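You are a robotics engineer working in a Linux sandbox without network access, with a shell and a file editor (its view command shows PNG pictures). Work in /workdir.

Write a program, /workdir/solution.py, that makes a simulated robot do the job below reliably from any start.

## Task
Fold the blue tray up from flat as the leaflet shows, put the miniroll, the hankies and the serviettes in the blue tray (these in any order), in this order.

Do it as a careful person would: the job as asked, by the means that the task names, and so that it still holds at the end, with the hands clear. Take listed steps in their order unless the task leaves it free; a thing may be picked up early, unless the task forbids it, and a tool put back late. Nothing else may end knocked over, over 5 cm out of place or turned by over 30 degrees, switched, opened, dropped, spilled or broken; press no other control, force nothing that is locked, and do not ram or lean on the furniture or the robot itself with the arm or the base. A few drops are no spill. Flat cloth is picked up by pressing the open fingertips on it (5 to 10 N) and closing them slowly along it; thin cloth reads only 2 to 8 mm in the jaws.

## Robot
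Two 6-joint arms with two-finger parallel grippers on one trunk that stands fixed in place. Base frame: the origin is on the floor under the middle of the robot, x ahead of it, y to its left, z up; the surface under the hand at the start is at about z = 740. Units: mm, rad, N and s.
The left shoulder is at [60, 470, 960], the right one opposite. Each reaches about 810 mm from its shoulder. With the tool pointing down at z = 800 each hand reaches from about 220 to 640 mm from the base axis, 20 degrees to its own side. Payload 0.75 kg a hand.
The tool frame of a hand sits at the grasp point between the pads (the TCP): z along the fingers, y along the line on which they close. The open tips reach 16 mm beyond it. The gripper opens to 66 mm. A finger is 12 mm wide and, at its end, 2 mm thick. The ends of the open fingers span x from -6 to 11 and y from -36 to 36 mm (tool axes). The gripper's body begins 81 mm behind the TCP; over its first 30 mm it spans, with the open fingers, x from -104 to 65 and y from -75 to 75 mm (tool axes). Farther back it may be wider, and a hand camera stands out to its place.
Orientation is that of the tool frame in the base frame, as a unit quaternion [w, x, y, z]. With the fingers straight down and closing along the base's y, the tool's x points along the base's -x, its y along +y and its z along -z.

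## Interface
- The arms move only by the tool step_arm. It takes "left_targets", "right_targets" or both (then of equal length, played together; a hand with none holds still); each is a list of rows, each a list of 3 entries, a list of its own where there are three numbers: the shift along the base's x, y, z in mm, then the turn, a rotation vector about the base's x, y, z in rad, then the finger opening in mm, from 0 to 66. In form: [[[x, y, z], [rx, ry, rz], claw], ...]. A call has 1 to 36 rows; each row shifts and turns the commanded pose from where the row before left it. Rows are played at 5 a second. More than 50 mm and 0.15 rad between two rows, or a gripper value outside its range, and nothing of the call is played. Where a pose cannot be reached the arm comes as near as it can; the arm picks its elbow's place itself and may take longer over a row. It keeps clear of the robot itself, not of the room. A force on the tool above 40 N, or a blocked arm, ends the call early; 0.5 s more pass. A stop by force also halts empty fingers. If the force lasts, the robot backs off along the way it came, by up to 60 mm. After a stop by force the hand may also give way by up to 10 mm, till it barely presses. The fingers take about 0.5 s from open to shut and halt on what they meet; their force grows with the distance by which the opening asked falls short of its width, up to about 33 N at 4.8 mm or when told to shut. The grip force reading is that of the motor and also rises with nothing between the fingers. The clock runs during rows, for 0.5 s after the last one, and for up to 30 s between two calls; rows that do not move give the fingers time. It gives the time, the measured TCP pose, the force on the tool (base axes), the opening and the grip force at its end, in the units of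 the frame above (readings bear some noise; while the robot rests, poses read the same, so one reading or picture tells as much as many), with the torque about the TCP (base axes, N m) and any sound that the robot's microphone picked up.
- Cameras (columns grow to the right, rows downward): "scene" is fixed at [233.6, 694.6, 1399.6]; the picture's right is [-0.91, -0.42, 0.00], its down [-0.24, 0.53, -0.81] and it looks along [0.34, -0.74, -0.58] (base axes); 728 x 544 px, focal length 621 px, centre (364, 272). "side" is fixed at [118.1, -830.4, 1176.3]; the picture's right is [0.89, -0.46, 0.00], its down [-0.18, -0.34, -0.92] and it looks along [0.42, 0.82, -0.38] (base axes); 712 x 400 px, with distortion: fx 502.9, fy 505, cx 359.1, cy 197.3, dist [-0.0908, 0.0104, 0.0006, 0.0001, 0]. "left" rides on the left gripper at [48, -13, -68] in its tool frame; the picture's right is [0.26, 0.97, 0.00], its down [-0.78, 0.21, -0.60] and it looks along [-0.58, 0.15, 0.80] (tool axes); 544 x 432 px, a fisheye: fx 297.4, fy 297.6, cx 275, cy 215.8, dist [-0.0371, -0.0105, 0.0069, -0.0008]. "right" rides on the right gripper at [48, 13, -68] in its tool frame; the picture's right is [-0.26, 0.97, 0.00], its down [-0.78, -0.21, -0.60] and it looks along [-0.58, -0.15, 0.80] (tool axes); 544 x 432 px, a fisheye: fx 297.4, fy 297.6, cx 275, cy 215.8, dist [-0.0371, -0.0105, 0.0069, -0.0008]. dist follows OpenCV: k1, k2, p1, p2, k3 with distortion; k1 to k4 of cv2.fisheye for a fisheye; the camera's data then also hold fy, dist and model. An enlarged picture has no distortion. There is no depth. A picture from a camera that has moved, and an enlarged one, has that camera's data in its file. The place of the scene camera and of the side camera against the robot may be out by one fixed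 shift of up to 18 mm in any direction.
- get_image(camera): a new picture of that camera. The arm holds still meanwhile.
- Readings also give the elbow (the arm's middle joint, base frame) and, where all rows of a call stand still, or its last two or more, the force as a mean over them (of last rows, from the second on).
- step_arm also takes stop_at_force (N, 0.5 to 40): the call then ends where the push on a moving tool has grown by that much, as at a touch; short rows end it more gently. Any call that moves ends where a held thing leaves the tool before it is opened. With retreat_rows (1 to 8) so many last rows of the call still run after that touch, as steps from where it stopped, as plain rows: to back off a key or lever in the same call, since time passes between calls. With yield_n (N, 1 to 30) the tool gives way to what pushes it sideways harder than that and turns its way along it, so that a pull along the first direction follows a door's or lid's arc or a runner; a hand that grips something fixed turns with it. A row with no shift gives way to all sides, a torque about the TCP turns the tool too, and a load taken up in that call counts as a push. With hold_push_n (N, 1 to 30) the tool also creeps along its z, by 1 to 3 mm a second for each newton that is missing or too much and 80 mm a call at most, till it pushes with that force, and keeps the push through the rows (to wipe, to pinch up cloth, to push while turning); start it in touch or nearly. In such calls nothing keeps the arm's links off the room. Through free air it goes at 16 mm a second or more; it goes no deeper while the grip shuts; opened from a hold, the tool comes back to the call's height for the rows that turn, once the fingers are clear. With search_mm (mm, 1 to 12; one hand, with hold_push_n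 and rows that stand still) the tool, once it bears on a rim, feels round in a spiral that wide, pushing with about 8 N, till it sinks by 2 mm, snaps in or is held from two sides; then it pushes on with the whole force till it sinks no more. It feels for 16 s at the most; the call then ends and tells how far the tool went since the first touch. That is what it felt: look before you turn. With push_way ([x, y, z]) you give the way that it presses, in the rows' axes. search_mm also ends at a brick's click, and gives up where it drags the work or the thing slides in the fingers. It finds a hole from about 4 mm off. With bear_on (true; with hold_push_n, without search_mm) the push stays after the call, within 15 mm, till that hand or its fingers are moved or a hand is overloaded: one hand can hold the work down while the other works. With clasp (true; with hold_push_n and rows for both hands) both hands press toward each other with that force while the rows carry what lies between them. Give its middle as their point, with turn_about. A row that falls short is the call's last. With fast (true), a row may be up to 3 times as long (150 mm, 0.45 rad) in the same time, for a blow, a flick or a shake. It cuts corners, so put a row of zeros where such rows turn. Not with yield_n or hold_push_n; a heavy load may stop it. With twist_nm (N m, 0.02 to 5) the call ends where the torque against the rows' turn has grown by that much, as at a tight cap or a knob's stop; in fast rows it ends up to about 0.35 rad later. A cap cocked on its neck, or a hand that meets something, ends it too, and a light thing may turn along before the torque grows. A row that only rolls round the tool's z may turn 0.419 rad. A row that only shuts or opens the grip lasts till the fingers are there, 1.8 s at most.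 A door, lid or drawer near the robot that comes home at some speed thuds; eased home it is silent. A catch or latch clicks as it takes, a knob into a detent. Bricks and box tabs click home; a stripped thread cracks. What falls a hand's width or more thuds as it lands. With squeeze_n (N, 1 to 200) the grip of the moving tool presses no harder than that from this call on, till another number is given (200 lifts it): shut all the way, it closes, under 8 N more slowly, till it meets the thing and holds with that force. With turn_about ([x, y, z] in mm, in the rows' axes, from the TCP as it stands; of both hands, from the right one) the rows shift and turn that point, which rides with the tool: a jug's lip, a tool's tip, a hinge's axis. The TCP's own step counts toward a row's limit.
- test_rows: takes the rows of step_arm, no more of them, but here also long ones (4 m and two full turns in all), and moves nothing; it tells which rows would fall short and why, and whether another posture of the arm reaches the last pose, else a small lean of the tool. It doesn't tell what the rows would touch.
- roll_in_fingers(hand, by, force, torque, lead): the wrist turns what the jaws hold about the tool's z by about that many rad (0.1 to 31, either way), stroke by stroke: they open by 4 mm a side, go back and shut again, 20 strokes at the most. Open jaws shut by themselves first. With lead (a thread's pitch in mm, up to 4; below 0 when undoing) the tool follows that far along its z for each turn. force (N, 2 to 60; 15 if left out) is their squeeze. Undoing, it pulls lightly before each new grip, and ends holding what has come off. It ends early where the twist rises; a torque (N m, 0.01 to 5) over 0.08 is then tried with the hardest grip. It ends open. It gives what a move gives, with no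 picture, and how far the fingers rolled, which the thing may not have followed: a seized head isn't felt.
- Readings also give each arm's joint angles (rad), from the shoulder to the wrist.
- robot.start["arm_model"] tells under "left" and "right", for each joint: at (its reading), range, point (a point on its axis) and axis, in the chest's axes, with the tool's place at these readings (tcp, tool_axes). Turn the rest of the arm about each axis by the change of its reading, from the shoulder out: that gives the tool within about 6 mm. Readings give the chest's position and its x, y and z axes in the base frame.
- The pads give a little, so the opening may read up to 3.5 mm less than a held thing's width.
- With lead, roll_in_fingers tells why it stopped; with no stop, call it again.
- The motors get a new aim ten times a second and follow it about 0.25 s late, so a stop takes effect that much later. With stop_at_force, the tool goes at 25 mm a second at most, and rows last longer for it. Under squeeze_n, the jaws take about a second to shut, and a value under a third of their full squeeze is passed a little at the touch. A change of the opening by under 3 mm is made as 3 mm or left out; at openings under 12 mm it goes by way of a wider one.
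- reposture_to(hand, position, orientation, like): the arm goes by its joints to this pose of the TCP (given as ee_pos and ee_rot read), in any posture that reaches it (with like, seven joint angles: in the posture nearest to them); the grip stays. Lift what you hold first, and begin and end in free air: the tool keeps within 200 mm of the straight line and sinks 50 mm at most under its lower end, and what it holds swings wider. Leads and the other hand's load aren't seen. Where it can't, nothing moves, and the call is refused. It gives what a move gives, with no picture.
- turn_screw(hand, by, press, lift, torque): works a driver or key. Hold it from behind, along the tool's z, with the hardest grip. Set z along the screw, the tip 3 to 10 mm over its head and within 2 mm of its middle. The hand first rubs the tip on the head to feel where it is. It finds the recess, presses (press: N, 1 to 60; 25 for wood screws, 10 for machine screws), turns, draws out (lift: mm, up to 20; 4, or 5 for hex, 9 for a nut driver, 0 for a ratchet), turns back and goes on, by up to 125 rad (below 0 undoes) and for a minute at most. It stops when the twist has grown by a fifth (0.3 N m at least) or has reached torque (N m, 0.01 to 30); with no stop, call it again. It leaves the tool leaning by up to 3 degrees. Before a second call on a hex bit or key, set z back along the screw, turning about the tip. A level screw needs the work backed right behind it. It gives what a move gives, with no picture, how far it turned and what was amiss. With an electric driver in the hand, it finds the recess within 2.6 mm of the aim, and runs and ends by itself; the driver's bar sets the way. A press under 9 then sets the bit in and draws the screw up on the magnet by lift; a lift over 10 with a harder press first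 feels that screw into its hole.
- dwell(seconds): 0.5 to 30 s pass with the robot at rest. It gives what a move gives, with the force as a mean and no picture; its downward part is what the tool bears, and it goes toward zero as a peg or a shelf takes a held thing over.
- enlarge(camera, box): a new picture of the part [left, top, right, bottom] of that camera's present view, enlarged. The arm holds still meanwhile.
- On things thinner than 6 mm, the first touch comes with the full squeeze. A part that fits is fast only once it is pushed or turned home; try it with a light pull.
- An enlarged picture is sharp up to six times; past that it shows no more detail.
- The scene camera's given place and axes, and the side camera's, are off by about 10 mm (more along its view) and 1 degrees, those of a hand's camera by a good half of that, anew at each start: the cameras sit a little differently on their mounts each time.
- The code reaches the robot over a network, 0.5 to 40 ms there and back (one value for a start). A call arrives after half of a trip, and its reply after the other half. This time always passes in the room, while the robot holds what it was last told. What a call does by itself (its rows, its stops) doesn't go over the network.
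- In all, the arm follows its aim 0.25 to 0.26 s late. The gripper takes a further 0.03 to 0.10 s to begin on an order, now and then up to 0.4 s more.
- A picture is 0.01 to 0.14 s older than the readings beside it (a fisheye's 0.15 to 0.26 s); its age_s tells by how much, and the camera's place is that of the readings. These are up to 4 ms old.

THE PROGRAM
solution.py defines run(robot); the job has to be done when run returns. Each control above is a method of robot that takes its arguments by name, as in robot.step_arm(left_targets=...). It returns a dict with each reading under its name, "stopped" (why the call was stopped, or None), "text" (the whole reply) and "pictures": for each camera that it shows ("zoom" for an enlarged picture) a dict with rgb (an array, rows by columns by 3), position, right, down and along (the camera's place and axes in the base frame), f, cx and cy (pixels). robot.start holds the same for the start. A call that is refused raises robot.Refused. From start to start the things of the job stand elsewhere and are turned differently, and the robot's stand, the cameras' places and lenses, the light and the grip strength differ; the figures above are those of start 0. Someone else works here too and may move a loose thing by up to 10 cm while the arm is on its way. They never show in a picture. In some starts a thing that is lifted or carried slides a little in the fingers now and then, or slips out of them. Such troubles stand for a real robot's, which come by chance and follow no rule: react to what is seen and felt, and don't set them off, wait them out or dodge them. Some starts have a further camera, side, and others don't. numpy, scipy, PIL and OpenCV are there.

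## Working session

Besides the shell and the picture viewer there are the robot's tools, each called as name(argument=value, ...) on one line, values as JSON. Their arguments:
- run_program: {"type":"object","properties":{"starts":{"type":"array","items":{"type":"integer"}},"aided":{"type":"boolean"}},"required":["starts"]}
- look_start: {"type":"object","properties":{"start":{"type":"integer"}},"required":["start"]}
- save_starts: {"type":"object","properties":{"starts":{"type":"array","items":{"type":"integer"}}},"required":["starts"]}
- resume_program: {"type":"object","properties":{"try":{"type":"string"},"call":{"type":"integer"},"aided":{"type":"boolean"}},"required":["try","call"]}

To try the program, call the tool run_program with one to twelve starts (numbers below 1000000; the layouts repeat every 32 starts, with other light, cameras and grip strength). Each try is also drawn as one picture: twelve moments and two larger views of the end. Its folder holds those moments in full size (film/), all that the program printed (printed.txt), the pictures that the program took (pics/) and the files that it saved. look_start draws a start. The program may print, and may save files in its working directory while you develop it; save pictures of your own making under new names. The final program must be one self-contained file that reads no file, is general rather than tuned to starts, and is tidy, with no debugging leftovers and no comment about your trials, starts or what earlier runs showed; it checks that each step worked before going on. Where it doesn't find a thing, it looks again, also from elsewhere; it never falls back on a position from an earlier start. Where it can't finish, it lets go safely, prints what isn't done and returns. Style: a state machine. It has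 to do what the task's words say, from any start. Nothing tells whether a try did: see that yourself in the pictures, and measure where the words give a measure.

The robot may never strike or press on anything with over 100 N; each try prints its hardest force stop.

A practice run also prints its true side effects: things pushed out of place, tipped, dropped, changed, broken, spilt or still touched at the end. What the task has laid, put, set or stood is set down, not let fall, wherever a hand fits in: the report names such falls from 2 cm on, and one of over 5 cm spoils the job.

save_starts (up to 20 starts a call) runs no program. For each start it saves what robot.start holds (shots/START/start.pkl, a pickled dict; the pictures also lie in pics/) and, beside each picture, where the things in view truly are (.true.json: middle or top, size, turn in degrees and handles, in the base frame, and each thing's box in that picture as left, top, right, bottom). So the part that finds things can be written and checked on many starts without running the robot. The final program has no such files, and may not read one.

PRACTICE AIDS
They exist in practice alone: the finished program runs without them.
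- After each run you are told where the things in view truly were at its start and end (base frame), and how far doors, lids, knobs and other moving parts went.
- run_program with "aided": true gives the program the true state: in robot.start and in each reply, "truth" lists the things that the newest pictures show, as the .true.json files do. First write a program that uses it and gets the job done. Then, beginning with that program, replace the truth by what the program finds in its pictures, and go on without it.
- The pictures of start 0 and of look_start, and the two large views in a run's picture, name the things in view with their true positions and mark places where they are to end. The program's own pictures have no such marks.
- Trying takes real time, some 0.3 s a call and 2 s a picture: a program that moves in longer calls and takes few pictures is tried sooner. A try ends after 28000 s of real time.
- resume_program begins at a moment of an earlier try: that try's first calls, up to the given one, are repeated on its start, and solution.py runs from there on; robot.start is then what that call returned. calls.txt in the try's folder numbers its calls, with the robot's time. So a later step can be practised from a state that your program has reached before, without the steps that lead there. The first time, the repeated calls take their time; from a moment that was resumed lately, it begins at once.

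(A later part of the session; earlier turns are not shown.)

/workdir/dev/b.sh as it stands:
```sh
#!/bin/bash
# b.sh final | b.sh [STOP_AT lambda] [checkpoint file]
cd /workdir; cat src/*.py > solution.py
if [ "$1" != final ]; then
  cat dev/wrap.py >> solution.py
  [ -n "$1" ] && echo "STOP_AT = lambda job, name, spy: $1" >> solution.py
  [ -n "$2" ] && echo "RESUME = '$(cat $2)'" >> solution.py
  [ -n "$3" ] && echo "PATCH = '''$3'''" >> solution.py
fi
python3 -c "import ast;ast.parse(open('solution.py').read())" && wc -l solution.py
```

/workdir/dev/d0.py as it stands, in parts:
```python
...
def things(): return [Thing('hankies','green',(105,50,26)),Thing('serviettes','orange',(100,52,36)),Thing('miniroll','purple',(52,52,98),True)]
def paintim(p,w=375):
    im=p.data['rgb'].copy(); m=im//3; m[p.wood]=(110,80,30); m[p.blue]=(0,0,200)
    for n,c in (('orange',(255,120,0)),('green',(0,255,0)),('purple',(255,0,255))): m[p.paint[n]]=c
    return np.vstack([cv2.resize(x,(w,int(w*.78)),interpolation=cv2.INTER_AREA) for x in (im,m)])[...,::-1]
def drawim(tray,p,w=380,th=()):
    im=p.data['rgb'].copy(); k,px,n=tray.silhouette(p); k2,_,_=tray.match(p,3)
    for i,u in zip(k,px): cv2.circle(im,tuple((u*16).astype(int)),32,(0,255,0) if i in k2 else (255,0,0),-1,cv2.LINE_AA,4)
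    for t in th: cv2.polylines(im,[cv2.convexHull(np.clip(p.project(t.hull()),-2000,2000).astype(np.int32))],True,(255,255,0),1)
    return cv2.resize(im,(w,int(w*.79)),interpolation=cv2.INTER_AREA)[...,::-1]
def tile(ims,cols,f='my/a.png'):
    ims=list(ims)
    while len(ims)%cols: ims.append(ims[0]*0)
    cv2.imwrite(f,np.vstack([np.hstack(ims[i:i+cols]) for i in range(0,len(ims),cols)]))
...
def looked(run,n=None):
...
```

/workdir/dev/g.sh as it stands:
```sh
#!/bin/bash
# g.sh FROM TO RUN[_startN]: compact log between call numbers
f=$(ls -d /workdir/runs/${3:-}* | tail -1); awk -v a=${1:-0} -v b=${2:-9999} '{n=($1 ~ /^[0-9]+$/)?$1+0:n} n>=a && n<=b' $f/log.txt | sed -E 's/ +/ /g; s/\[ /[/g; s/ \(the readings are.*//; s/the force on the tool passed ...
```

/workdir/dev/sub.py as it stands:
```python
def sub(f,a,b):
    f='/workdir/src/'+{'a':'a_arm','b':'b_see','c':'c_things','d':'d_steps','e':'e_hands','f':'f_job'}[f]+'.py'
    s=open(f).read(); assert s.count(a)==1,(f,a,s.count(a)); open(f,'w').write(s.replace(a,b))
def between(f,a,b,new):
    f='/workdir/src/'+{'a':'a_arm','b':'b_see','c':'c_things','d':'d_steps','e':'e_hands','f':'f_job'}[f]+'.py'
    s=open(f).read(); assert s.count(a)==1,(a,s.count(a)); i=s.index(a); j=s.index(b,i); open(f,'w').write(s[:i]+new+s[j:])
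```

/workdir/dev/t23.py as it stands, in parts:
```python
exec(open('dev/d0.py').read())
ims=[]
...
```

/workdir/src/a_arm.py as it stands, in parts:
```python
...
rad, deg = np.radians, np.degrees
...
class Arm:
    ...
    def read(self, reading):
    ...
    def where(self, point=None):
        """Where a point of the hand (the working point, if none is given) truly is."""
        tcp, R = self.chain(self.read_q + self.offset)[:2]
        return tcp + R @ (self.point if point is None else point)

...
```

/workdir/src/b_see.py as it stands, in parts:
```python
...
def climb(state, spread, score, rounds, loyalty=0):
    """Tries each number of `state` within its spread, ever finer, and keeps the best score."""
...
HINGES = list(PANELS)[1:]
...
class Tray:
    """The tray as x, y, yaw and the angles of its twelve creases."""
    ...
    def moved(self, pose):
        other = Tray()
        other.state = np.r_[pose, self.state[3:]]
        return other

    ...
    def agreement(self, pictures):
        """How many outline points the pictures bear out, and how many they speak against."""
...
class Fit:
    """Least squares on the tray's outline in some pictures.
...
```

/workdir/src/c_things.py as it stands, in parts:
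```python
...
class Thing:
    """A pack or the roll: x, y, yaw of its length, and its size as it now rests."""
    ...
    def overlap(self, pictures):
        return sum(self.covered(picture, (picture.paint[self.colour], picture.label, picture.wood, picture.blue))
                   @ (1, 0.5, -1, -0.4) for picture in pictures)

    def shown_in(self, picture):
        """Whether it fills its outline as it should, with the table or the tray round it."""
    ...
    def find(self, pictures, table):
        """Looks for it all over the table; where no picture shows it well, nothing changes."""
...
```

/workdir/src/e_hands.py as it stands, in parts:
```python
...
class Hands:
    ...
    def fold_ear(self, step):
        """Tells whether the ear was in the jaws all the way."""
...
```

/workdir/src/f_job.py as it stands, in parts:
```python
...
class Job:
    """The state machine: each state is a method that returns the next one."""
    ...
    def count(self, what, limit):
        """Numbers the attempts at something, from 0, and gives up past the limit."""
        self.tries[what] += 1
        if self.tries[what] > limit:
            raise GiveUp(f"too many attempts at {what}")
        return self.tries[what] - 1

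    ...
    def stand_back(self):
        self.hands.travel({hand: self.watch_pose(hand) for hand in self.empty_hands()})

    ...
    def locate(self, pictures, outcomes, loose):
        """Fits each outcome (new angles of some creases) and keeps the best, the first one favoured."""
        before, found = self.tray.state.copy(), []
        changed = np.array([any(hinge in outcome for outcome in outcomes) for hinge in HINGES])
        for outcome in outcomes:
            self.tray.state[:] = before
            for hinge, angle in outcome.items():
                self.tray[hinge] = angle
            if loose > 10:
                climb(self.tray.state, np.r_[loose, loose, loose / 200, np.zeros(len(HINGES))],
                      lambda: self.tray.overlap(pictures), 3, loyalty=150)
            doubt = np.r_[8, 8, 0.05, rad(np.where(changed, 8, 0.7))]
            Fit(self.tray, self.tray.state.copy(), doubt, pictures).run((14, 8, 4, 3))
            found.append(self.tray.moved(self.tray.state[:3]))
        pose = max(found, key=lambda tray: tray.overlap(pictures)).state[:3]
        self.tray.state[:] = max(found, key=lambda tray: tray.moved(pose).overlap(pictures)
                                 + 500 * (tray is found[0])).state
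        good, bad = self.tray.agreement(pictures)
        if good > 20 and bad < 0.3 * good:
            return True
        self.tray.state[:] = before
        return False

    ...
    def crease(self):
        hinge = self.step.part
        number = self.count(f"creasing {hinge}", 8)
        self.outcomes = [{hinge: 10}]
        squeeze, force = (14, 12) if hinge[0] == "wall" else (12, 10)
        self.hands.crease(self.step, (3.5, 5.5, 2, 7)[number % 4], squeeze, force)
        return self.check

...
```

```bash
cd /workdir; W=150 dev/g.sh 127 166 063_start54 | grep -v "^ *$" | head -50
```

```text
127 t164 w347 STATE judge 
127 t164 w347 STATE decide 
127 t164 w347 STATE approach ('crease', ('wall', 1), 'right') 
 128 t167 rise r[-0.5 -91.7 134.7] lag[0.3 -1.6 -0.3] r0.3 F[0 1 -5] q0.2 w24.0
 129 t173 travel l[2.8 89.5 136.3] lag[2.8 1.5 1.3] r0.2 F[-9 1 0] q0.2 w24.2 r[99.4 -95.5 134.9] lag[0.5 -0.9 -0.1] r0.2 F[1 0 1] q0.2 w65.9
 SEE tray [418.9 38.6 -23.1] err [-1.1 -0.4 -0.1] fw=16/16 liw=15/12 riw=15/14 agree [(77, 0), (22, 0), (46, 0)] | h[-2 -3] | s[-4 -2] | m[2 -1]
 133 t174 press l[-1.7 88.0 30.1] lag[-1.7 -0.0 -1.1] r0.2 F[2 0 3] q0.2 w24.2
 134 t177 press l[-1.2 87.5 3.0] lag[-1.2 -0.5 2.7] r0.4 F[-14 2 26] q0.3 w23.8 p8
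 135 t178 descend r[136.0 -85.6 25.9] lag[1.5 -0.6 0.9] r0.5 F[1 1 2] q0.2 w65.9
 136 t179 descend r[133.9 -88.8 3.8] lag[-0.6 -3.8 -4.2] r1.0 F[-4 -9 3] q0.3 w65.9
136 t179 w368 STATE crease 
 137 t180 crease r[131.4 -85.8 -2.0] lag[-1.6 -0.8 -7.0] r0.3 F[5 7 2] q0.1 w65.9 fw=16 liw=15 riw=15
 138 t182 crease r[99.3 -85.2 -0.6] lag[-0.8 -0.2 -1.2] r0.8 F[0 4 22] q0.6 w65.4 p12 fw=16 liw=15 riw=15
 139 t183 crease r[99.1 -85.3 -0.6] lag[-1.0 -0.3 -1.2] r0.5 F[2 7 9] q0.3 w65.8 p12 fw=16 liw=15 riw=15
 140 t183 crease r[99.0 -85.8 -0.9] lag[-1.1 -0.8 -1.5] r0.8 F[6 12 10] q0.1 w65.9 p12 fw=16 liw=15 riw=15
 141 t184 crease r[98.9 -85.8 -0.9] lag[-1.2 -0.8 -1.5] r0.6 F[6 12 9] q-0.0 w65.9 p12 fw=16 liw=15 riw=15
 142 t185 crease r[98.9 -86.1 -0.9] lag[-1.2 -1.1 -1.5] r0.3 F[5 11 9] q-0.5 w65.9 p12 fw=16 liw=15 riw=15
 143 t191 crease r[100.8 -87.2 -0.2] lag[0.7 -2.2 -0.7] r0.6 F[0 -5 6] q0.0 w56.8 p12 fw=16 liw=15 riw=15
 144 t192 crease r[69.1 -87.1 0.9] lag[2.0 -2.1 -1.1] r0.3 F[2 -1 10] q-0.4 w53.4 p12 fw=16 bw=2 liw=15 riw=15
 145 t194 crease r[64.3 -87.5 -2.1] lag[-2.8 -2.5 -4.1] r2.5 F[8 9 7] q-0.1 w43.5 p12 fw=16 liw=15 riw=15
 146 t196 crease r[66.5 -83.3 5.9] lag[-0.6 1.7 3.9] r0.7 F[1 7 -4] q-0.1 w65.9 fw=16 liw=15 riw=15
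 147 t197 crease r[69.3 -82.8 67.4] lag[2.2 2.2 5.4] r0.8 F[-5 -12 0] q0.1 w65.9 fw=16 liw=15 riw=15
147 t197 w399 STATE check 
 148 t199 rise r[101.1 -84.7 143.0] lag[1.1 4.5 8.0] r0.9 F[0 1 -5] q0.2 w65.9
 SEE tray [419.8 37.4 -23.8] err [-1.2 0.4 0.2] fw=16/16 liw=15/12 riw=15/14 agree [(58, 0), (0, 0), (40, 0)] | h[-2 -3] | s[-4 -2] | m[2 -1]
151 t199 w405 STATE judge 
151 t199 w405 STATE decide 
151 t199 w405 STATE approach ('crease', ('wall', 1), 'right') 
 152 t200 travel r[101.2 -89.9 146.1] lag[2.1 4.6 11.1] r1.0 F[3 4 -2] q0.1 w65.9
 153 t201 descend r[135.0 -84.7 24.0] lag[0.5 0.3 -1.0] r0.4 F[1 1 3] q0.2 w65.9
 154 t202 descend r[133.8 -85.2 6.9] lag[-0.7 -0.2 -1.1] r0.3 F[1 1 2] q0.2 w65.9
154 t202 w410 STATE crease 
 155 t203 crease r[133.6 -85.1 2.9] lag[-1.4 -0.1 -2.1] r0.2 F[1 2 1] q-0.1 w65.9 fw=16 liw=15 riw=15
 156 t205 crease r[101.8 -84.6 -0.7] lag[-0.3 0.4 -1.3] r1.2 F[-2 -1 24] q0.6 w65.8 p12 fw=16 liw=15 riw=15
 157 t206 crease r[101.6 -84.9 -0.8] lag[-0.5 0.1 -1.4] r1.1 F[4 11 11] q0.3 w65.9 p12 fw=16 liw=15 riw=15
 158 t207 crease r[101.9 -85.2 -0.8] lag[-0.3 -0.2 -1.4] r1.1 F[6 14 11] q-0.3 w65.9 p12 fw=16 liw=15 riw=15
 159 t212 crease r[102.0 -85.9 -0.9] lag[-0.1 -0.9 -1.5] r0.7 F[2 3 10] q-0.4 w53.8 p12 fw=16 liw=15 riw=15
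 160 t213 crease r[69.1 -86.0 0.8] lag[-0.1 -1.0 -1.6] r0.7 F[8 13 11] q-0.5 w53.8 p12 fw=16 liw=15 riw=15
 161 t215 crease r[64.9 -85.7 -2.3] lag[-4.2 -0.7 -4.6] r2.6 F[6 11 10] q-0.2 w43.4 p12 fw=16 liw=15 riw=15
 162 t217 crease r[68.1 -86.4 2.2] lag[-1.0 -1.4 -0.1] r0.2 F[3 8 -5] q-0.1 w65.6 fw=16 liw=15 riw=15
 163 t218 crease r[71.9 -85.6 63.2] lag[2.8 -0.6 0.8] r0.4 F[-4 -12 1] q0.1 w65.6 fw=16 liw=15 riw=15
163 t218 w433 STATE check 
 164 t220 rise r[103.9 -88.7 137.9] lag[1.8 0.3 2.9] r0.2 F[1 1 -5] q0.2 w65.6
 SEE tray [420.1 37.1 -24.0] err [-1.9 0.1 0.0] fw=16/17 liw=15/12 riw=15/15 agree [(57, 0), (0, 0), (40, 0)] | h[-2 -3] | s[-4 -2] | m[2 -1]
```

```bash
cd /workdir; dev/b.sh "name=='approach' and job.step.kind not in ('crease',) or job.tries[\"creasing ('wall', 1)\"]>2" runs/063_start54/ck_127.txt
```

```text
1909 solution.py
```

resume_program(try="063_start54", call=127, aided=true)

```text
start 54: the program ran to its end; ended at 227 s after 44 calls; force stops 1, the hardest at 40 N; side effects: none; picture: runs/064_start54/film.png
truly, at the start (base frame, mm): blue tray middle [451.0, 1.0, 741.0], turned -105.0 degrees; miniroll middle [695.0, 284.0, 789.0], turned -131.0 degrees; blue tray inside top [455.0, 0.0, 743.0], turned -105.0 degrees; hankies middle [646.0, -346.0, 753.0], turned -166.0 degrees; serviettes middle [429.0, -382.0, 758.0], turned 102.0 degrees; blue tray right inner wall middle [396.0, -201.0, 741.0], turned to 0.0 degrees (shut 90.0, open 0.0); blue tray right wall top middle [405.0, -168.0, 741.0], turned to 0.0 degrees (shut 90.0, open 0.0); blue tray right outer wall middle [414.0, -134.0, 741.0], turned to 0.0 degrees (shut 90.0, open 0.0); blue tray right front ear middle [322.0, -104.0, 741.0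], turned to 0.0 degrees (shut 90.0, open 0.0); blue tray right back ear middle [509.0, -154.0, 741.0], turned to 0.0 degrees (shut 90.0, open 0.0); blue tray left front ear middle [393.0, 156.0, 741.0], turned to 0.0 degrees (shut 90.0, open 0.0); blue tray front wall middle [356.0, 26.0, 741.0], turned to 0.0 degrees (shut 90.0, open 0.0); blue tray left outer wall middle [487.0, 136.0, 741.0], turned to 0.0 degrees (shut 90.0, open 0.0); blue tray left wall top middle [496.0, 170.0, 741.0], turned to 0.0 degrees (shut 90.0, open 0.0); blue tray left inner wall middle [505.0, 203.0, 741.0], turned to 0.0 degrees (shut 90.0, open 0.0); blue tray back wall middle [546.0, -25.0, 741.0], turned to 0.0 degrees (shut 90.0, open 0.0)
truly, at the end (base frame, mm): blue tray middle [421.0, 37.0, 741.0], turned -113.0 degrees; miniroll middle [695.0, 284.0, 789.0], turned -131.0 degrees; blue tray inside top [424.0, 36.0, 743.0], turned -113.0 degrees; hankies middle [646.0, -346.0, 753.0], turned -166.0 degrees; serviettes middle [429.0, -382.0, 758.0], turned 102.0 degrees; blue tray left outer wall middle [476.0, 166.0, 742.0], turned to 0.1 degrees (shut 90.0, open 0.0); blue tray right back ear middle [455.0, -124.0, 749.0], turned to 0.0 degrees (shut 90.0, open 0.0); blue tray left wall top middle [490.0, 198.0, 742.0], turned to 0.1 degrees (shut 90.0, open 0.0); blue tray back wall middle [510.0, -1.0, 749.0], turned to 14.5 degrees (shut 90.0, open 0.0); blue tray left back ear middle [562.0, 123.0, 749.0], turned to 0.0 degrees (shut 90.0, open 0.0); blue tray left front ear middle [387.0, 199.0, 750.0], turned to 0.0 degrees (shut 90.0, open 0.0); blue tray left inner wall middle [504.0, 228.0, 750.0], turned to 14.8 degrees (shut 90.0, open 0.0); blue tray right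 outer wall middle [365.0, -91.0, 742.0], turned to 0.0 degrees (shut 90.0, open 0.0); blue tray front wall middle [332.0, 76.0, 750.0], turned to 16.1 degrees (shut 90.0, open 0.0); blue tray right wall top middle [351.0, -123.0, 742.0], turned to 0.1 degrees (shut 90.0, open 0.0); blue tray right inner wall middle [338.0, -154.0, 750.0], turned to 15.0 degrees (shut 90.0, open 0.0)
truly, parts that move: blue tray right inner wall turns from 90 (shut) to 0 (open) degrees: 0 at the start, 0 to 40 on the way, 15 at the end; blue tray right wall top turns from 90 (shut) to 0 (open) degrees: 0 at the start, -0.5 to 1.6 on the way, 0.1 at the end; blue tray right outer wall turns from 90 (shut) to 0 (open) degrees: 0 at the start, -0.1 to 0.1 on the way, 0 at the end; blue tray right front ear turns from 90 (shut) to 0 (open) degrees: 0 at the start, 0 to 0.1 on the way, 0.1 at the end; blue tray right back ear turns from 90 (shut) to 0 (open) degrees: 0 at the start, 0 to 0 on the way, 0 at the end; blue tray left front ear turns from 90 (shut) to 0 (open) degrees: 0 at the start, 0 to 0.1 on the way, 0 at the end; blue tray front wall turns from 90 (shut) to 0 (open) degrees: 0 at the start, 0 to 41.9 on the way, 16.1 at the end; blue tray left outer wall turns from 90 (shut) to 0 (open) degrees: 0 at the start, -0.1 to 0.3 on the way, 0.1 at the end
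Stopped: development stop. Not done: folding the tray, packing the hankies, packing the serviettes, packing the miniroll.
t 227.0 calls 171 pics 9 {"creasing ('wall', -1)": 2, "creasing ('wall', 1)": 2}
```

```bash
cd /workdir; W=150 dev/g.sh 127 175 064_start54 | grep -v "^ *$" | grep -v "travel\|press\|STATE [jd]"| head -50
```

```text
127 t165 w0 STATE approach ('crease', ('wall', 1), 'right') 
 128 t167 rise r[-1.8 -91.2 134.4] lag[-1.2 -1.1 -0.6] r0.3 F[0 0 -5] q0.2 w24.0
 SEE tray [418.7 38.6 -23.1] err [-1.3 0.6 -0.1] fw=16/16 liw=15/12 riw=15/14 agree [(77, 0), (24, 0), (46, 0)] | h[-2 -3] | s[-4 -2] | m[2 -1]
 135 t178 descend r[136.3 -86.1 26.2] lag[1.8 -1.1 1.2] r0.2 F[1 1 2] q0.2 w65.9
 136 t179 descend r[136.2 -85.3 6.7] lag[1.7 -0.3 -1.3] r0.2 F[1 2 2] q0.2 w65.9
136 t179 w24 STATE crease 
 137 t180 crease r[132.9 -87.1 1.5] lag[-1.1 -2.1 -3.5] r0.4 F[3 4 1] q-0.0 w65.9 fw=16 liw=15 riw=15
 138 t182 crease r[99.4 -86.0 -0.4] lag[-1.7 -1.0 -0.9] r1.0 F[2 6 28] q0.8 w65.1 p12 fw=16 liw=15 riw=15
 139 t183 crease r[98.9 -86.3 -0.4] lag[-2.2 -1.3 -1.0] r0.7 F[-1 4 13] q0.4 w65.4 p12 fw=16 liw=15 riw=15
 140 t184 crease r[98.9 -86.4 -0.6] lag[-2.2 -1.4 -1.2] r0.6 F[2 6 14] q0.3 w65.6 p12 fw=16 liw=15 riw=15
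 141 t184 crease r[98.8 -86.4 -0.8] lag[-2.3 -1.4 -1.4] r0.5 F[3 7 15] q0.1 w65.6 p12 fw=16 liw=15 riw=15
 142 t185 crease r[99.1 -86.5 -0.8] lag[-2.0 -1.5 -1.4] r0.4 F[4 9 13] q-0.7 w65.9 p12 fw=16 liw=15 riw=15
 143 t191 crease r[98.1 -86.7 -0.8] lag[-3.0 -1.7 -1.4] r0.3 F[2 5 18] q-0.7 w63.8 p15 fw=16 liw=15 riw=15
 144 t192 crease r[65.1 -86.2 0.2] lag[-3.0 -1.2 -1.6] r0.4 F[6 8 17] q-0.8 w63.8 p15 fw=16 liw=15 riw=15
 145 t194 crease r[64.5 -86.3 -0.7] lag[-3.6 -1.3 -2.5] r2.2 F[5 4 16] q-0.2 w56.2 p15 fw=16 bw=2 liw=15 riw=15
 146 t195 crease r[59.3 -86.0 -5.3] lag[-8.8 -1.0 -7.1] r3.1 F[3 1 19] q-0.2 w43.4 p10 fw=16 bw=2 liw=15 riw=15
 147 t197 crease r[68.6 -86.3 1.6] lag[0.4 -1.3 -0.1] r0.2 F[0 -1 3] q-0.1 w65.8 fw=16 bw=3 liw=15 riw=15
 148 t199 crease r[70.1 -85.3 63.1] lag[2.0 -0.3 1.3] r0.5 F[-6 -13 1] q0.1 w65.9 fw=16 bw=3 liw=15 riw=15
148 t199 w67 STATE check 
 149 t200 rise r[101.8 -88.1 137.7] lag[1.0 1.6 2.7] r0.6 F[2 6 -3] q0.2 w65.9
 SEE tray [420.0 37.4 -23.5] err [-2.0 0.4 -0.5] fw=16/16 bw=3/3 liw=15/12 riw=15/15 agree [(59, 0), (0, 0), (41, 0)] | h[-2 -3] | s[-4 -2] | m[2 -1]
152 t200 w75 STATE approach ('crease', ('wall', 1), 'right') 
 154 t203 descend r[134.0 -84.4 23.1] lag[-0.5 0.6 -1.9] r0.4 F[0 0 2] q0.2 w65.9
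 155 t204 descend r[133.1 -86.1 4.2] lag[-1.4 -1.1 -3.8] r0.3 F[1 3 1] q0.2 w65.9
155 t204 w82 STATE crease 
 156 t205 crease r[134.9 -83.1 5.9] lag[-1.1 1.9 0.9] r0.2 F[-3 -6 1] q-0.2 w65.9 fw=16 bw=3 liw=15 riw=15
 157 t207 crease r[104.0 -83.4 -0.4] lag[0.9 1.6 -1.0] r1.0 F[-5 -10 24] q0.8 w65.6 p12 fw=16 bw=3 liw=15 riw=15
 158 t208 crease r[103.6 -84.0 -0.9] lag[0.5 1.0 -1.5] r1.5 F[7 16 10] q0.2 w65.9 p12 fw=16 bw=3 liw=15 riw=15
 159 t208 crease r[103.5 -85.0 -1.0] lag[0.4 0.0 -1.6] r0.7 F[7 15 10] q-0.3 w65.6 p12 fw=16 bw=3 liw=15 riw=15
 160 t214 crease r[99.8 -85.4 -1.0] lag[-3.3 -0.4 -1.6] r0.6 F[-1 -1 19] q-0.5 w57.8 p16 fw=16 bw=2 liw=15 riw=15
 161 t215 crease r[66.8 -85.2 0.7] lag[-3.4 -0.2 -1.7] r0.5 F[5 8 20] q-0.8 w57.8 p16 fw=16 bw=3 liw=15 riw=15
 162 t217 crease r[65.8 -84.7 1.1] lag[-4.3 0.3 -1.3] r1.9 F[9 14 17] q-0.7 w57.8 p16 fw=16 bw=22 liw=15 riw=15
 163 t218 crease r[64.9 -84.8 1.2] lag[-5.3 0.2 -1.2] r2.4 F[4 2 24] q-0.6 w57.6 p11 fw=16 bw=42 liw=15 riw=15
 164 t220 crease r[67.2 -85.5 1.9] lag[-2.9 -0.5 -0.6] r0.5 F[0 -1 3] q-0.2 w65.9 fw=16 bw=14 liw=15 riw=15
 165 t222 crease r[72.1 -86.6 62.1] lag[1.9 -1.6 -0.3] r0.3 F[-5 -12 0] q0.1 w65.9 fw=16 bw=14 liw=15 riw=15
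165 t222 w121 STATE check 
 166 t223 rise r[103.7 -89.7 138.0] lag[0.8 -0.2 3.0] r0.3 F[0 1 -4] q0.2 w65.9
 SEE tray [420.3 37.0 -23.9] err [-1.7 -0.0 0.1] fw=16/16 bw=14/15 liw=15/12 riw=15/14 agree [(59, 0), (0, 0), (41, 0)] | h[-2 -3] | s[-4 -2] | m[2 -1
169 t223 w128 STATE approach ('wall', ('wall', 1), 'right') 
 170 t225 open_hands l[1.1 88.0 3.6] lag[4.4 -0.8 3.4] r0.8 F[-5 1 8] q0.1 w33.9 r[103.6 -88.5 139.3] lag[0.6 0.2 4.3] r0.5 F[1 2 -3] q0.2 w65.9
 171 t227 rise l[0.2 89.4 135.3] lag[0.4 1.1 0.3] r0.3 F[0 0 -5] q0.2 w33.6
```

```bash
cd /workdir; sed -i 's/(3.5, 5.5, 2, 7)/(4, 5.5, 2.5, 7)/' src/f_job.py; cat > dev/t24.py <<'EOF'
# independent replays of locate on looks with outcomes; prints big angle errors
exec(open('dev/d0.py').read())
from multiprocessing import Pool
def one(f):
    L=looked(f); outcomes=L.a[0] if L.a else ({},); loose=L.a[1] if len(L.a)>1 else L.k.get('loose',0)
    if not any(outcomes) or 'blue tray' not in L.T: return
    job=Job.__new__(Job); job.tray=Tray(); job.tray.state[:]=L.before
    ok=job.locate(L.pics,outcomes,loose); s=job.tray.state; t=L.true.state.copy()
    if 'blue tray inside' in L.T:
        d=np.array(L.T['blue tray inside'].get('top',L.T['blue tray inside'].get('centre')))[:2]-t[:2]
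        if d[0]<0: t[3:]=[L.true.state[3+HINGES.index((h[0],*[-x for x in h[1:]]))] for h in HINGES]
    ch=[h for h in HINGES if any(h in o for o in outcomes)]
    return f[5:8]+'/'+f.split('start')[1].split('/')[0]+':'+f[-7:-4],ok,{h:(deg(s[3+HINGES.index(h)]),deg(t[3+HINGES.index(h)])) for h in ch},list(outcomes[0])[0][0],len(ch)
fs=sorted(f for r in sys.argv[1].split(',') for f in glob.glob(f'runs/{r}*/look_*.pkl'))
with Pool(2) as p: R=[r for r in p.map(one,fs) if r]
E=collections.defaultdict(list)
for n,ok,d,kind,k in R:
    kind={1:'crease'}.get(k,kind)
    for h,(a,b) in d.items(): E[kind,h[0]].append(a-b)
    if not ok or any(abs(a-b)>(5 if h[0]=='wall' or k==1 else 14) for h,(a,b) in d.items()): print(n,ok,kind,' '.join('%s%s=%.0f/%.0f'%(h[0],list(h[1:]),b,a) for h,(a,b) in d.items()))
for k,v in E.items(): print(k,len(v),'mean %.1f sd %.1f max %.0f'%(np.mean(v),np.std(v),np.abs(v).max()))
EOF
export OMP_NUM_THREADS=1; time python3 dev/t24.py 053,054,061,062,063
```

```text
054/38:289 False wall wall[1]=84/12 ear[1, -1]=-1/1 ear[1, 1]=-1/2
061/50:333 True outer outer[-1]=90/87 top[-1]=84/48 inner[-1]=96/49
062/115:368 True wall wall[1]=85/112 ear[1, -1]=-7/-8 ear[1, 1]=-7/-10
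063/147:079 True crease inner[-1]=14/8
063/147:099 True crease inner[-1]=18/13
063/39:228 True wall wall[1]=84/84 ear[1, -1]=-1/-4 ear[1, 1]=-1/-20
063/63:210 True wall wall[1]=84/82 ear[1, -1]=-1/-18 ear[1, 1]=-1/-3
063/63:271 True ear wall[-1]=87/75 ear[-1, 1]=91/40
063/63:282 True ear wall[-1]=87/71 ear[-1, 1]=91/43
063/63:298 True ear wall[-1]=87/76 ear[-1, 1]=91/45
('outer', 'outer') 15 mean -1.8 sd 2.8 max 7
('outer', 'top') 15 mean -0.5 sd 10.7 max 36
('outer', 'inner') 15 mean -4.9 sd 11.3 max 47
('crease', 'wall') 28 mean -0.4 sd 1.7 max 5
('crease', 'inner') 18 mean -2.1 sd 1.5 max 6
('wall', 'wall') 19 mean -2.8 sd 17.5 max 72
('wall', 'ear') 38 mean -1.5 sd 5.1 max 19
('crease', 'ear') 4 mean -1.1 sd 0.7 max 2
('ear', 'wall') 26 mean -0.7 sd 4.6 max 16
('ear', 'ear') 26 mean -6.4 sd 15.4 max 52
real	0m25.668s
user	0m42.398s
sys	0m3.196s
```

```bash
cd /workdir; cat > dev/t25.py <<'EOF'
exec(open('dev/d0.py').read())
for spec in sys.argv[1:]:
    run,n=spec.split(':'); L=looked(run,int(n)); outcomes=L.a[0]; loose=L.a[1] if len(L.a)>1 else L.k.get('loose',0)
    ch=[h for h in HINGES if any(h in o for o in outcomes)]; changed=np.array([h in ch for h in HINGES]); P=L.pics
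    T=L.true.moved(L.tray.state[:3]); print(spec,loose,'true',[round(T[h]) for h in ch],int(T.overlap(P)),T.agreement(P))
    for o in outcomes:
        t=Tray(); t.state[:]=L.before
        for h,a in o.items(): t[h]=a
        u=t.moved(L.tray.state[:3])
        Fit(t,t.state.copy(),np.r_[8,8,.05,rad(np.where(changed,8,.7))],P).run((14,8,4,3)); t=t.moved(L.tray.state[:3])
        print('   ',[round(u[h]) for h in ch],int(u.overlap(P)),u.agreement(P),'->',[round(t[h]) for h in ch],int(t.overlap(P)),t.agreement(P))
EOF
python3 dev/t25.py 054_start38:289 062_start115:368 063_start63:271 063_start63:282 063_start63:298 063_start63:210 063_start39:228 | sed 's/np.int64//g'
```

```text
054_start38:289 0 true [84, -1, -1] 86806 ((45), (0))
    [90, -25, -25] 85163 ((46), (24)) -> [93, -25, -20] 85339 ((50), (19))
    [75, -5, -5] 81884 ((46), (23)) -> [79, -2, -2] 84672 ((48), (8))
    [50, 0, 0] 70491 ((44), (41)) -> [58, 4, 11] 73926 ((49), (35))
    [28, 0, 0] 64882 ((44), (41)) -> [28, 0, 0] 64910 ((45), (41))
    [8, 0, 0] 62352 ((44), (47)) -> [8, 0, 0] 62380 ((45), (47))
062_start115:368 0 true [85, -7, -7] 94891 ((129), (2))
    [90, -25, -25] 91040 ((111), (13)) -> [112, -8, -10] 92988 ((155), (2))
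    [75, -5, -5] 91150 ((116), (18)) -> [77, -2, -3] 92527 ((130), (15))
    [50, 0, -1] 80809 ((76), (49)) -> [51, 3, 1] 81941 ((77), (46))
    [28, 0, -1] 72022 ((76), (49)) -> [28, 0, -1] 72082 ((75), (49))
    [8, 0, -1] 67491 ((76), (49)) -> [8, 0, -1] 67551 ((75), (49))
063_start63:271 0 true [87, 91] 88390 ((107), (0))
    [88, 90] 87660 ((105), (0)) -> [70, 90] 83078 ((92), (4))
    [88, 45] 87705 ((105), (0)) -> [75, 40] 84569 ((106), (14))
063_start63:282 60 true [87, 91] 131996 ((213), (2))
    [75, 40] 128830 ((203), (0)) -> [71, 43] 127193 ((207), (0))
    [75, -40] 124181 ((203), (21)) -> [75, -40] 124480 ((204), (21))
    [75, 0] 128257 ((197), (0)) -> [76, -1] 129109 ((196), (0))
    [75, 45] 128838 ((203), (0)) -> [75, 45] 129122 ((204), (0))
    [75, 90] 128876 ((203), (0)) -> [75, 90] 129175 ((204), (0))
063_start63:298 60 true [87, 91] 131623 ((206), (3))
    [71, 43] 126928 ((204), (0)) -> [72, 33] 127293 ((202), (0))
    [71, -40] 122500 ((203), (21)) -> [76, -40] 125303 ((199), (23))
    [71, 0] 126220 ((199), (3)) -> [67, 0] 123870 ((180), (43))
    [71, 45] 126926 ((203), (0)) -> [75, 45] 129397 ((199), (0))
    [71, 90] 126983 ((203), (0)) -> [76, 91] 129661 ((199), (0))
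063_start63:210 0 true [84, -1, -1] 87407 ((108), (0))
    [90, -25, -25] 84674 ((102), (30)) -> [82, -18, -3] 84976 ((113), (4))
    [75, -5, -5] 82608 ((102), (21)) -> [81, 0, -1] 85469 ((113), (0))
    [50, 0, -1] 73738 ((94), (40)) -> [81, 2, -1] 86385 ((111), (0))
    [28, 0, -1] 70218 ((95), (40)) -> [14, -14, 13] 71026 ((97), (37))
    [8, 0, -1] 71303 ((96), (39)) -> [-15, 9, -3] 74700 ((103), (22))
063_start39:228 0 true [84, -1, -1] 93499 ((71), (1))
    [90, -25, -25] 90544 ((62), (11)) -> [84, -4, -20] 92863 ((75), (0))
    [75, -5, -5] 88333 ((62), (35)) -> [84, -3, -5] 92978 ((75), (0))
    [50, -1, 0] 78656 ((61), (35)) -> [82, -2, 0] 92083 ((77), (0))
    [28, -1, 0] 74418 ((61), (35)) -> [28, -1, 0] 74502 ((61), (35))
    [8, -1, 0] 73592 ((61), (39)) -> [8, -1, 0] 73661 ((61), (39))
```

```bash
cd /workdir; cat > /tmp/e.py <<'EOF'
exec(open('dev/sub.py').read())
sub('f','''            found.append(self.tray.moved(self.tray.state[:3]))
''','''            climb(self.tray.state, np.r_[0, 0, 0, rad(28) * changed], overlap, 2, loyalty=LOY)
            found.append(self.tray.moved(self.tray.state[:3]))
''')
sub('f','''                climb(self.tray.state, np.r_[loose, loose, loose / 200, np.zeros(len(HINGES))],
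                      lambda: self.tray.overlap(pictures), 3, loyalty=150)
''','''                climb(self.tray.state, np.r_[loose, loose, loose / 200, 0 * changed], overlap, 3, loyalty=150)
''')
sub('f','''        for outcome in outcomes:
            self.tray.state[:] = before
''','''        overlap = lambda: self.tray.overlap(pictures)
        for outcome in outcomes:
            self.tray.state[:] = before
''')
EOF
python3 /tmp/e.py; sed -i 's/^from multiprocessing import Pool/from multiprocessing import Pool; import os; LOY=float(os.environ.get("LOY",1000))/' dev/t24.py; export OMP_NUM_THREADS=1; for l in 600 1500; do echo LOY $l; LOY=$l python3 dev/t24.py 053,054,061,062,063; done
```

```text
LOY 600
054/38:289 True wall wall[1]=84/93 ear[1, -1]=-1/-2 ear[1, 1]=-1/-18
061/50:333 True outer outer[-1]=90/87 top[-1]=84/48 inner[-1]=96/49
062/115:153 True crease inner[-1]=14/7
062/65:067 True crease inner[1]=14/8
062/65:143 True crease wall[1]=17/23
062/65:194 True wall wall[-1]=89/88 ear[-1, -1]=-20/8 ear[-1, 1]=-20/0
063/147:079 True crease inner[-1]=14/8
063/147:099 True crease inner[-1]=18/13
063/147:182 True crease inner[1]=15/9
063/39:120 True crease wall[1]=14/20
063/39:228 True wall wall[1]=84/84 ear[1, -1]=-1/-1 ear[1, 1]=-1/-20
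063/54:048 True crease inner[-1]=15/7
063/54:105 True crease wall[-1]=0/5
063/54:151 True crease wall[1]=0/-7
063/63:126 True crease inner[-1]=14/7
063/63:210 True wall wall[1]=84/89 ear[1, -1]=-1/-2 ear[1, 1]=-1/-3
063/63:282 True ear wall[-1]=87/81 ear[-1, 1]=91/43
063/63:298 True ear wall[-1]=87/80 ear[-1, 1]=91/39
('outer', 'outer') 15 mean -0.9 sd 2.5 max 5
('outer', 'top') 15 mean -0.4 sd 10.8 max 36
('outer', 'inner') 15 mean -4.9 sd 11.3 max 47
('crease', 'wall') 28 mean 0.3 sd 3.0 max 7
('crease', 'inner') 18 mean -3.5 sd 2.5 max 8
('wall', 'wall') 19 mean 1.1 sd 2.5 max 9
('wall', 'ear') 38 mean 0.3 sd 7.7 max 28
('crease', 'ear') 4 mean -1.1 sd 0.7 max 2
('ear', 'wall') 26 mean 0.0 sd 2.5 max 7
('ear', 'ear') 26 mean -4.6 sd 13.3 max 53
LOY 1500
061/50:333 True outer outer[-1]=90/87 top[-1]=84/48 inner[-1]=96/49
062/65:067 True crease inner[1]=14/8
062/65:194 True wall wall[-1]=89/88 ear[-1, -1]=-20/3 ear[-1, 1]=-20/0
063/147:079 True crease inner[-1]=14/8
063/147:099 True crease inner[-1]=18/13
063/39:228 True wall wall[1]=84/84 ear[1, -1]=-1/-4 ear[1, 1]=-1/-20
063/54:048 True crease inner[-1]=15/10
063/54:105 True crease wall[-1]=0/5
063/63:126 True crease inner[-1]=14/9
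063/63:210 True wall wall[1]=84/84 ear[1, -1]=-1/-16 ear[1, 1]=-1/-3
063/63:282 True ear wall[-1]=87/81 ear[-1, 1]=91/43
063/63:298 True ear wall[-1]=87/80 ear[-1, 1]=91/39
('outer', 'outer') 15 mean -1.2 sd 2.5 max 5
('outer', 'top') 15 mean -0.5 sd 10.7 max 36
('outer', 'inner') 15 mean -4.9 sd 11.3 max 47
('crease', 'wall') 28 mean -0.3 sd 2.4 max 5
('crease', 'inner') 18 mean -3.0 sd 1.8 max 6
('wall', 'wall') 19 mean 0.2 sd 1.2 max 3
('wall', 'ear') 38 mean 0.1 sd 7.1 max 23
('crease', 'ear') 4 mean -1.1 sd 0.7 max 2
('ear', 'wall') 26 mean 0.2 sd 2.4 max 7
('ear', 'ear') 26 mean -4.7 sd 13.3 max 53
```

```bash
cd /workdir; cat > /tmp/e.py <<'EOF'
exec(open('dev/sub.py').read())
between('f','    def locate(self','    def locate_anew','''    def locate(self, pictures, outcomes, loose):
        """Fits each outcome (new angles of some creases) and keeps the best, the first one favoured.

        The outline of a standing flap can mislead, so the area that it covers has the last word.
        """
        state, before, found = self.tray.state, self.tray.state.copy(), []
        changed = np.array([any(hinge in outcome for outcome in outcomes) for hinge in HINGES])
        overlap = lambda: self.tray.overlap(pictures)
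        for outcome in outcomes:
            state[:] = before
            for hinge, angle in outcome.items():
                self.tray[hinge] = angle
            if loose > 10:
                climb(state, np.r_[loose, loose, loose / 200, 0 * changed], overlap, 3, loyalty=150)
            Fit(self.tray, state.copy(), np.r_[8, 8, 0.05, rad(np.where(changed, 8, 0.7))], pictures).run((14, 8, 4, 3))
            climb(state, np.r_[0, 0, 0, rad(28) * changed * (state[3:] > rad(60))], overlap, 2, loyalty=1500)
            found.append(self.tray.moved(state[:3]))
        pose = max(found, key=lambda tray: tray.overlap(pictures)).state[:3]
        state[:] = max(found, key=lambda tray: tray.moved(pose).overlap(pictures) + 500 * (tray is found[0])).state
        good, bad = self.tray.agreement(pictures)
        if good > 20 and bad < 0.3 * good:
            return True
        state[:] = before
        return False

''')
between('f','    def fold_ear(self','    def close_end','''    def fold_ear(self):
        """An ear that is partly turned in hardly shows; if it is not there to be gripped, it is all in."""
        hinge = self.step.part
        self.count(f"folding {hinge}", 6)
        wall, likely = ("wall", hinge[1]), 90 if self.tray[hinge] > 25 else self.tray[hinge]
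        self.outcomes = [{hinge: angle, wall: self.tray[wall]} for angle in (likely, -40, 0, 45)]
        if self.hands.fold_ear(self.step):
            self.outcomes = [{hinge: angle, wall: 88} for angle in (90, 0)]
        else:
            self.stand_back()
        return self.check

''')
EOF
python3 /tmp/e.py; cat > /tmp/p.py <<'EOF'
s=open('/workdir/dev/t24.py').read()
s=s.replace("    job=Job.__new__","    if len(outcomes)==2 and list(outcomes[0])[0][0]=='ear': outcomes[1][list(outcomes[0])[0]]=0\n    job=Job.__new__")
open('/workdir/dev/t24.py','w').write(s)
EOF
python3 /tmp/p.py; export OMP_NUM_THREADS=1; python3 dev/t24.py 053,054,061,062,063
```

```text
061/50:333 True outer outer[-1]=90/87 top[-1]=84/48 inner[-1]=96/49
062/65:194 True wall wall[-1]=89/86 ear[-1, -1]=-20/-5 ear[-1, 1]=-20/-5
063/147:079 True crease inner[-1]=14/8
063/147:099 True crease inner[-1]=18/13
063/39:228 True wall wall[1]=84/84 ear[1, -1]=-1/-4 ear[1, 1]=-1/-20
063/63:282 True ear wall[-1]=87/81 ear[-1, 1]=91/43
063/63:298 True ear wall[-1]=87/80 ear[-1, 1]=91/39
('outer', 'outer') 15 mean -1.2 sd 2.5 max 5
('outer', 'top') 15 mean -0.5 sd 10.7 max 36
('outer', 'inner') 15 mean -4.9 sd 11.3 max 47
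('crease', 'wall') 28 mean -0.4 sd 1.7 max 5
('crease', 'inner') 18 mean -2.1 sd 1.5 max 6
('wall', 'wall') 19 mean 0.1 sd 1.4 max 3
('wall', 'ear') 38 mean 0.2 sd 5.6 max 19
('crease', 'ear') 4 mean -1.1 sd 0.7 max 2
('ear', 'wall') 26 mean 0.2 sd 2.4 max 7
('ear', 'ear') 26 mean -4.7 sd 13.3 max 53
```

```bash
cd /workdir; W=260 dev/g.sh 436 468 063_start147 | grep -v "carry\|   4.. t" ; ls runs/063_start147/look_4[4-6]*
```

```text
436 t648 w1184 STATE decide 
436 t648 w1184 STATE fetch miniroll
 437 t655 travel l[-117.4 302.8 200.9] lag[0.0 -1.5 -1.3] r0.3 F[7 -1 0] q0.2 w65.1 r[-61.5 -214.4 167.4] lag[-1.5 0.6 -2.6] r0.3 F[6 5 0] q0.2 w65.7
 440 t657 fetch l[-117.6 302.7 200.8] lag[-0.1 -1.5 -1.4] r0.3 F[4 -1 -2] q0.2 w65.1
 441 t658 take l[-100.9 297.8 124.9] lag[0.7 -1.1 0.9] r0.1 F[1 -1 2] q0.2 w65.1
 442 t659 take l[-93.3 294.4 78.0] lag[-0.6 -1.9 -2.0] r0.1 F[1 -1 4] q0.2 w65.1
 443 t661 take l[-94.7 294.8 75.5] lag[-2.1 -1.6 -4.5] r0.6 F[-2 0 2] q0.2 w48.3
 SEE tray [406.5 -38.8 -14.7] err [8.5 0.2 0.3] fw=89/91 bw=89/89 lfe=90/89 lbe=90/89 low=90/88 lwt=84/86 liw=95/94 rfe=90/87 rbe=90/87 row=90/88 rwt=84/85 riw=96/94 agree [(41, 0), (59, 0), (30, 0)] | h[10 0] | s[24 41] | m[7 3]
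443 t661 w1195 STATE set_in_tray 
 444 t663 set_in_tray l[-94.7 295.2 121.7] lag[-2.1 -1.2 -3.3] r0.7 F[0 1 -6] q0.2 w48.3
 445 t664 set_in_tray l[-61.9 195.7 120.6] lag[-1.1 0.2 -4.4] r0.6 F[-7 3 -2] q0.2 w48.3
 SEE tray [406.8 -38.8 -14.8] err [8.8 0.2 0.2] fw=89/91 bw=89/89 lfe=90/89 lbe=90/89 low=90/88 lwt=84/86 liw=95/94 rfe=90/87 rbe=90/87 row=90/88 rwt=84/85 riw=96/94 agree [(83, 1), (17, 0), (83, 0)] | h[10 0] | s[24 41] | m[1 108]
 449 t667 set_in_tray l[-2.9 65.1 161.7] lag[-2.3 1.0 -3.1] r0.9 F[-10 7 -2] q0.2 w48.3
 450 t669 set_in_tray l[0.7 63.0 85.5] lag[1.3 -1.1 -1.3] r0.2 F[1 -1 2] q0.2 w48.3
 451 t670 set_in_tray l[0.2 63.3 80.6] lag[0.9 -0.8 -0.2] r0.2 F[2 -1 2] q0.2 w48.3
 452 t671 let_go l[-0.3 64.0 78.5] lag[0.3 -0.1 -2.3] r0.4 F[-4 4 1] q0.2 w56.4
452 t671 w1209 STATE check_packed 
 453 t673 rise l[-1.1 63.1 137.0] lag[-0.4 -1.0 2.0] r0.4 F[1 0 -4] q0.2 w56.4
 454 t675 travel l[-39.3 35.8 159.7] lag[-0.2 -1.4 -0.3] r0.4 F[-13 10 -2] q0.2 w63.3
 SEE tray [407.0 -39.6 -15.1] err [9.0 -0.6 -0.1] fw=89/91 bw=89/89 lfe=90/89 lbe=90/89 low=90/88 lwt=84/86 liw=95/94 rfe=90/86 rbe=90/87 row=90/88 rwt=84/85 riw=96/94 agree [(52, 0), (31, 0), (73, 0)] | h[10 0] | s[24 41] | m[6 4]
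457 t675 w1222 STATE decide 
457 t675 w1222 STATE fetch serviettes
 458 t687 travel l[126.1 269.1 132.1] lag[2.9 0.6 -2.9] r0.6 F[-14 2 0] q0.2 w63.3 r[-60.3 -216.6 168.2] lag[-0.3 -1.6 -1.8] r0.3 F[2 3 -2] q0.2 w65.7
 SEE tray [407.0 -39.6 -15.1] err [9.0 -0.6 -0.1] fw=89/91 bw=89/89 lfe=90/89 lbe=90/89 low=90/88 lwt=84/86 liw=95/94 rfe=90/86 rbe=90/87 row=90/88 rwt=84/85 riw=96/94 agree [(52, 0), (31, 0), (73, 0)] | h[12 0] | s?[536 130] | m[9 1]
460 t687 w1232 STATE decide 
460 t687 w1232 STATE search 
 461 t692 travel l[-218.8 322.9 281.6] lag[0.1 -0.9 1.6] r0.5 F[5 -2 1] q0.2 w63.3 r[-45.7 -314.5 284.2] lag[1.3 -1.0 4.2] r0.4 F[2 0 -4] q0.1 w65.7
464 t692 w1242 STATE decide 
464 t692 w1242 STATE fetch serviettes
 465 t700 travel l[121.5 269.5 134.8] lag[-1.7 -2.1 -0.2] r0.5 F[-11 1 1] q0.2 w63.3 r[-59.2 -216.7 169.8] lag[0.8 -1.7 -0.2] r0.3 F[1 0 4] q0.2 w65.7
 SEE tray [407.0 -39.6 -15.1] err [9.0 -0.6 -0.1] fw=89/91 bw=89/89 lfe=90/89 lbe=90/89 low=90/88 lwt=84/86 liw=95/94 rfe=90/86 rbe=90/87 row=90/88 rwt=84/85 riw=96/94 agree [(52, 0), (31, 0), (73, 0)] | h[12 0] | s?[536 135] | m[9 1]
467 t700 w1250 STATE decide 
467 t700 w1250 STATE search 
 468 t704 travel l[-112.3 459.7 261.4] lag[-2.6 2.9 1.4] r0.4 F[6 2 0] q0.2 w63.3 r[114.1 -367.9 260.0] lag[-0.2 5.7 0.0] r0.4 F[-6 -1 -2] q0.2 w65.7
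runs/063_start147/look_448.pkl
runs/063_start147/look_457.pkl
```

```bash
cd /workdir; cat > /tmp/v.py <<'EOF'
exec(open('dev/d0.py').read())
import base64
d='runs/063_start147'; ck=pickle.loads(base64.b64decode(open(d+'/ck_457.txt').read()))[2]; table=ck['table']
L=looked('063_start147',457); th=ck['things']
for t in th: print(t.name,t.state,t.size,t.known)
fit0=Thing.fit
def fit(self,pictures):
    h=self.state.copy(); fit0(self,pictures); print('   from',h,len(pictures),'->',self.state*[1,1,57.3],self.size,'%.0f'%self.overlap(pictures),[self.shown_in(p) for p in pictures])
Thing.fit=fit
s=things()[1]; print(s.find(L.pics,table),s.state)
ims=[drawim(L.tray,p,500,[s]) for p in L.pics]+[paintim(p,500)[390:] for p in L.pics]
tile([cv2.resize(i,(500,390)) for i in ims],3)
EOF
python3 /tmp/v.py
```

```text
hankies [410.7 -38.5  -0.3] (105, 50, 26) True
serviettes [ 918.2   23.1    1.6] (100, 52, 36) True
miniroll [426.1  19.7  -0.6] (52, 52, 98) True
   from [ 840.0  432.0    0.0] 2 -> [ 903.4  491.6   93.8] (52, 36, 100) 5681 [np.False_, np.False_]
   from [ 848.0 -360.0    0.0] 2 -> [ 917.4 -285.0  119.4] (52, 36, 100) 6751 [np.False_, np.False_]
   from [ 760.0 -632.0    0.0] 2 -> [ 815.5 -555.6  193.0] (100, 52, 36) 3796 [np.False_, np.False_]
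   from [ 848.0 -472.0    0.0] 2 -> [ 898.2 -530.3   42.3] (100, 36, 52) 3169 [np.False_, np.False_]
   from [ 840.0 -248.0    0.0] 2 -> [ 915.9 -292.4  112.0] (52, 36, 100) 6770 [np.False_, np.False_]
   from [ 648.0 -632.0    0.0] 2 -> [ 722.7 -690.5  128.7] (100, 52, 36) 962 [np.False_, np.False_]
   from [352.0 -88.0   0.0] 3 -> [389.9 -59.7  66.9] (100, 52, 36) 5860 [np.False_, np.False_, np.False_]
   from [ 896.0   32.0    0.0] 1 -> [ 918.2   23.1   90.8] (100, 52, 36) 1805 [np.True_]
   from [ 456.0 -128.0    0.0] 2 -> [401.0 -63.2  73.4] (100, 52, 36) 4637 [np.False_, np.False_]
   from [ 896.0  528.0    0.0] 2 -> [ 908.6  497.4   97.2] (52, 36, 100) 5722 [np.False_, np.False_]
True [ 918.2   23.1    1.6]
```

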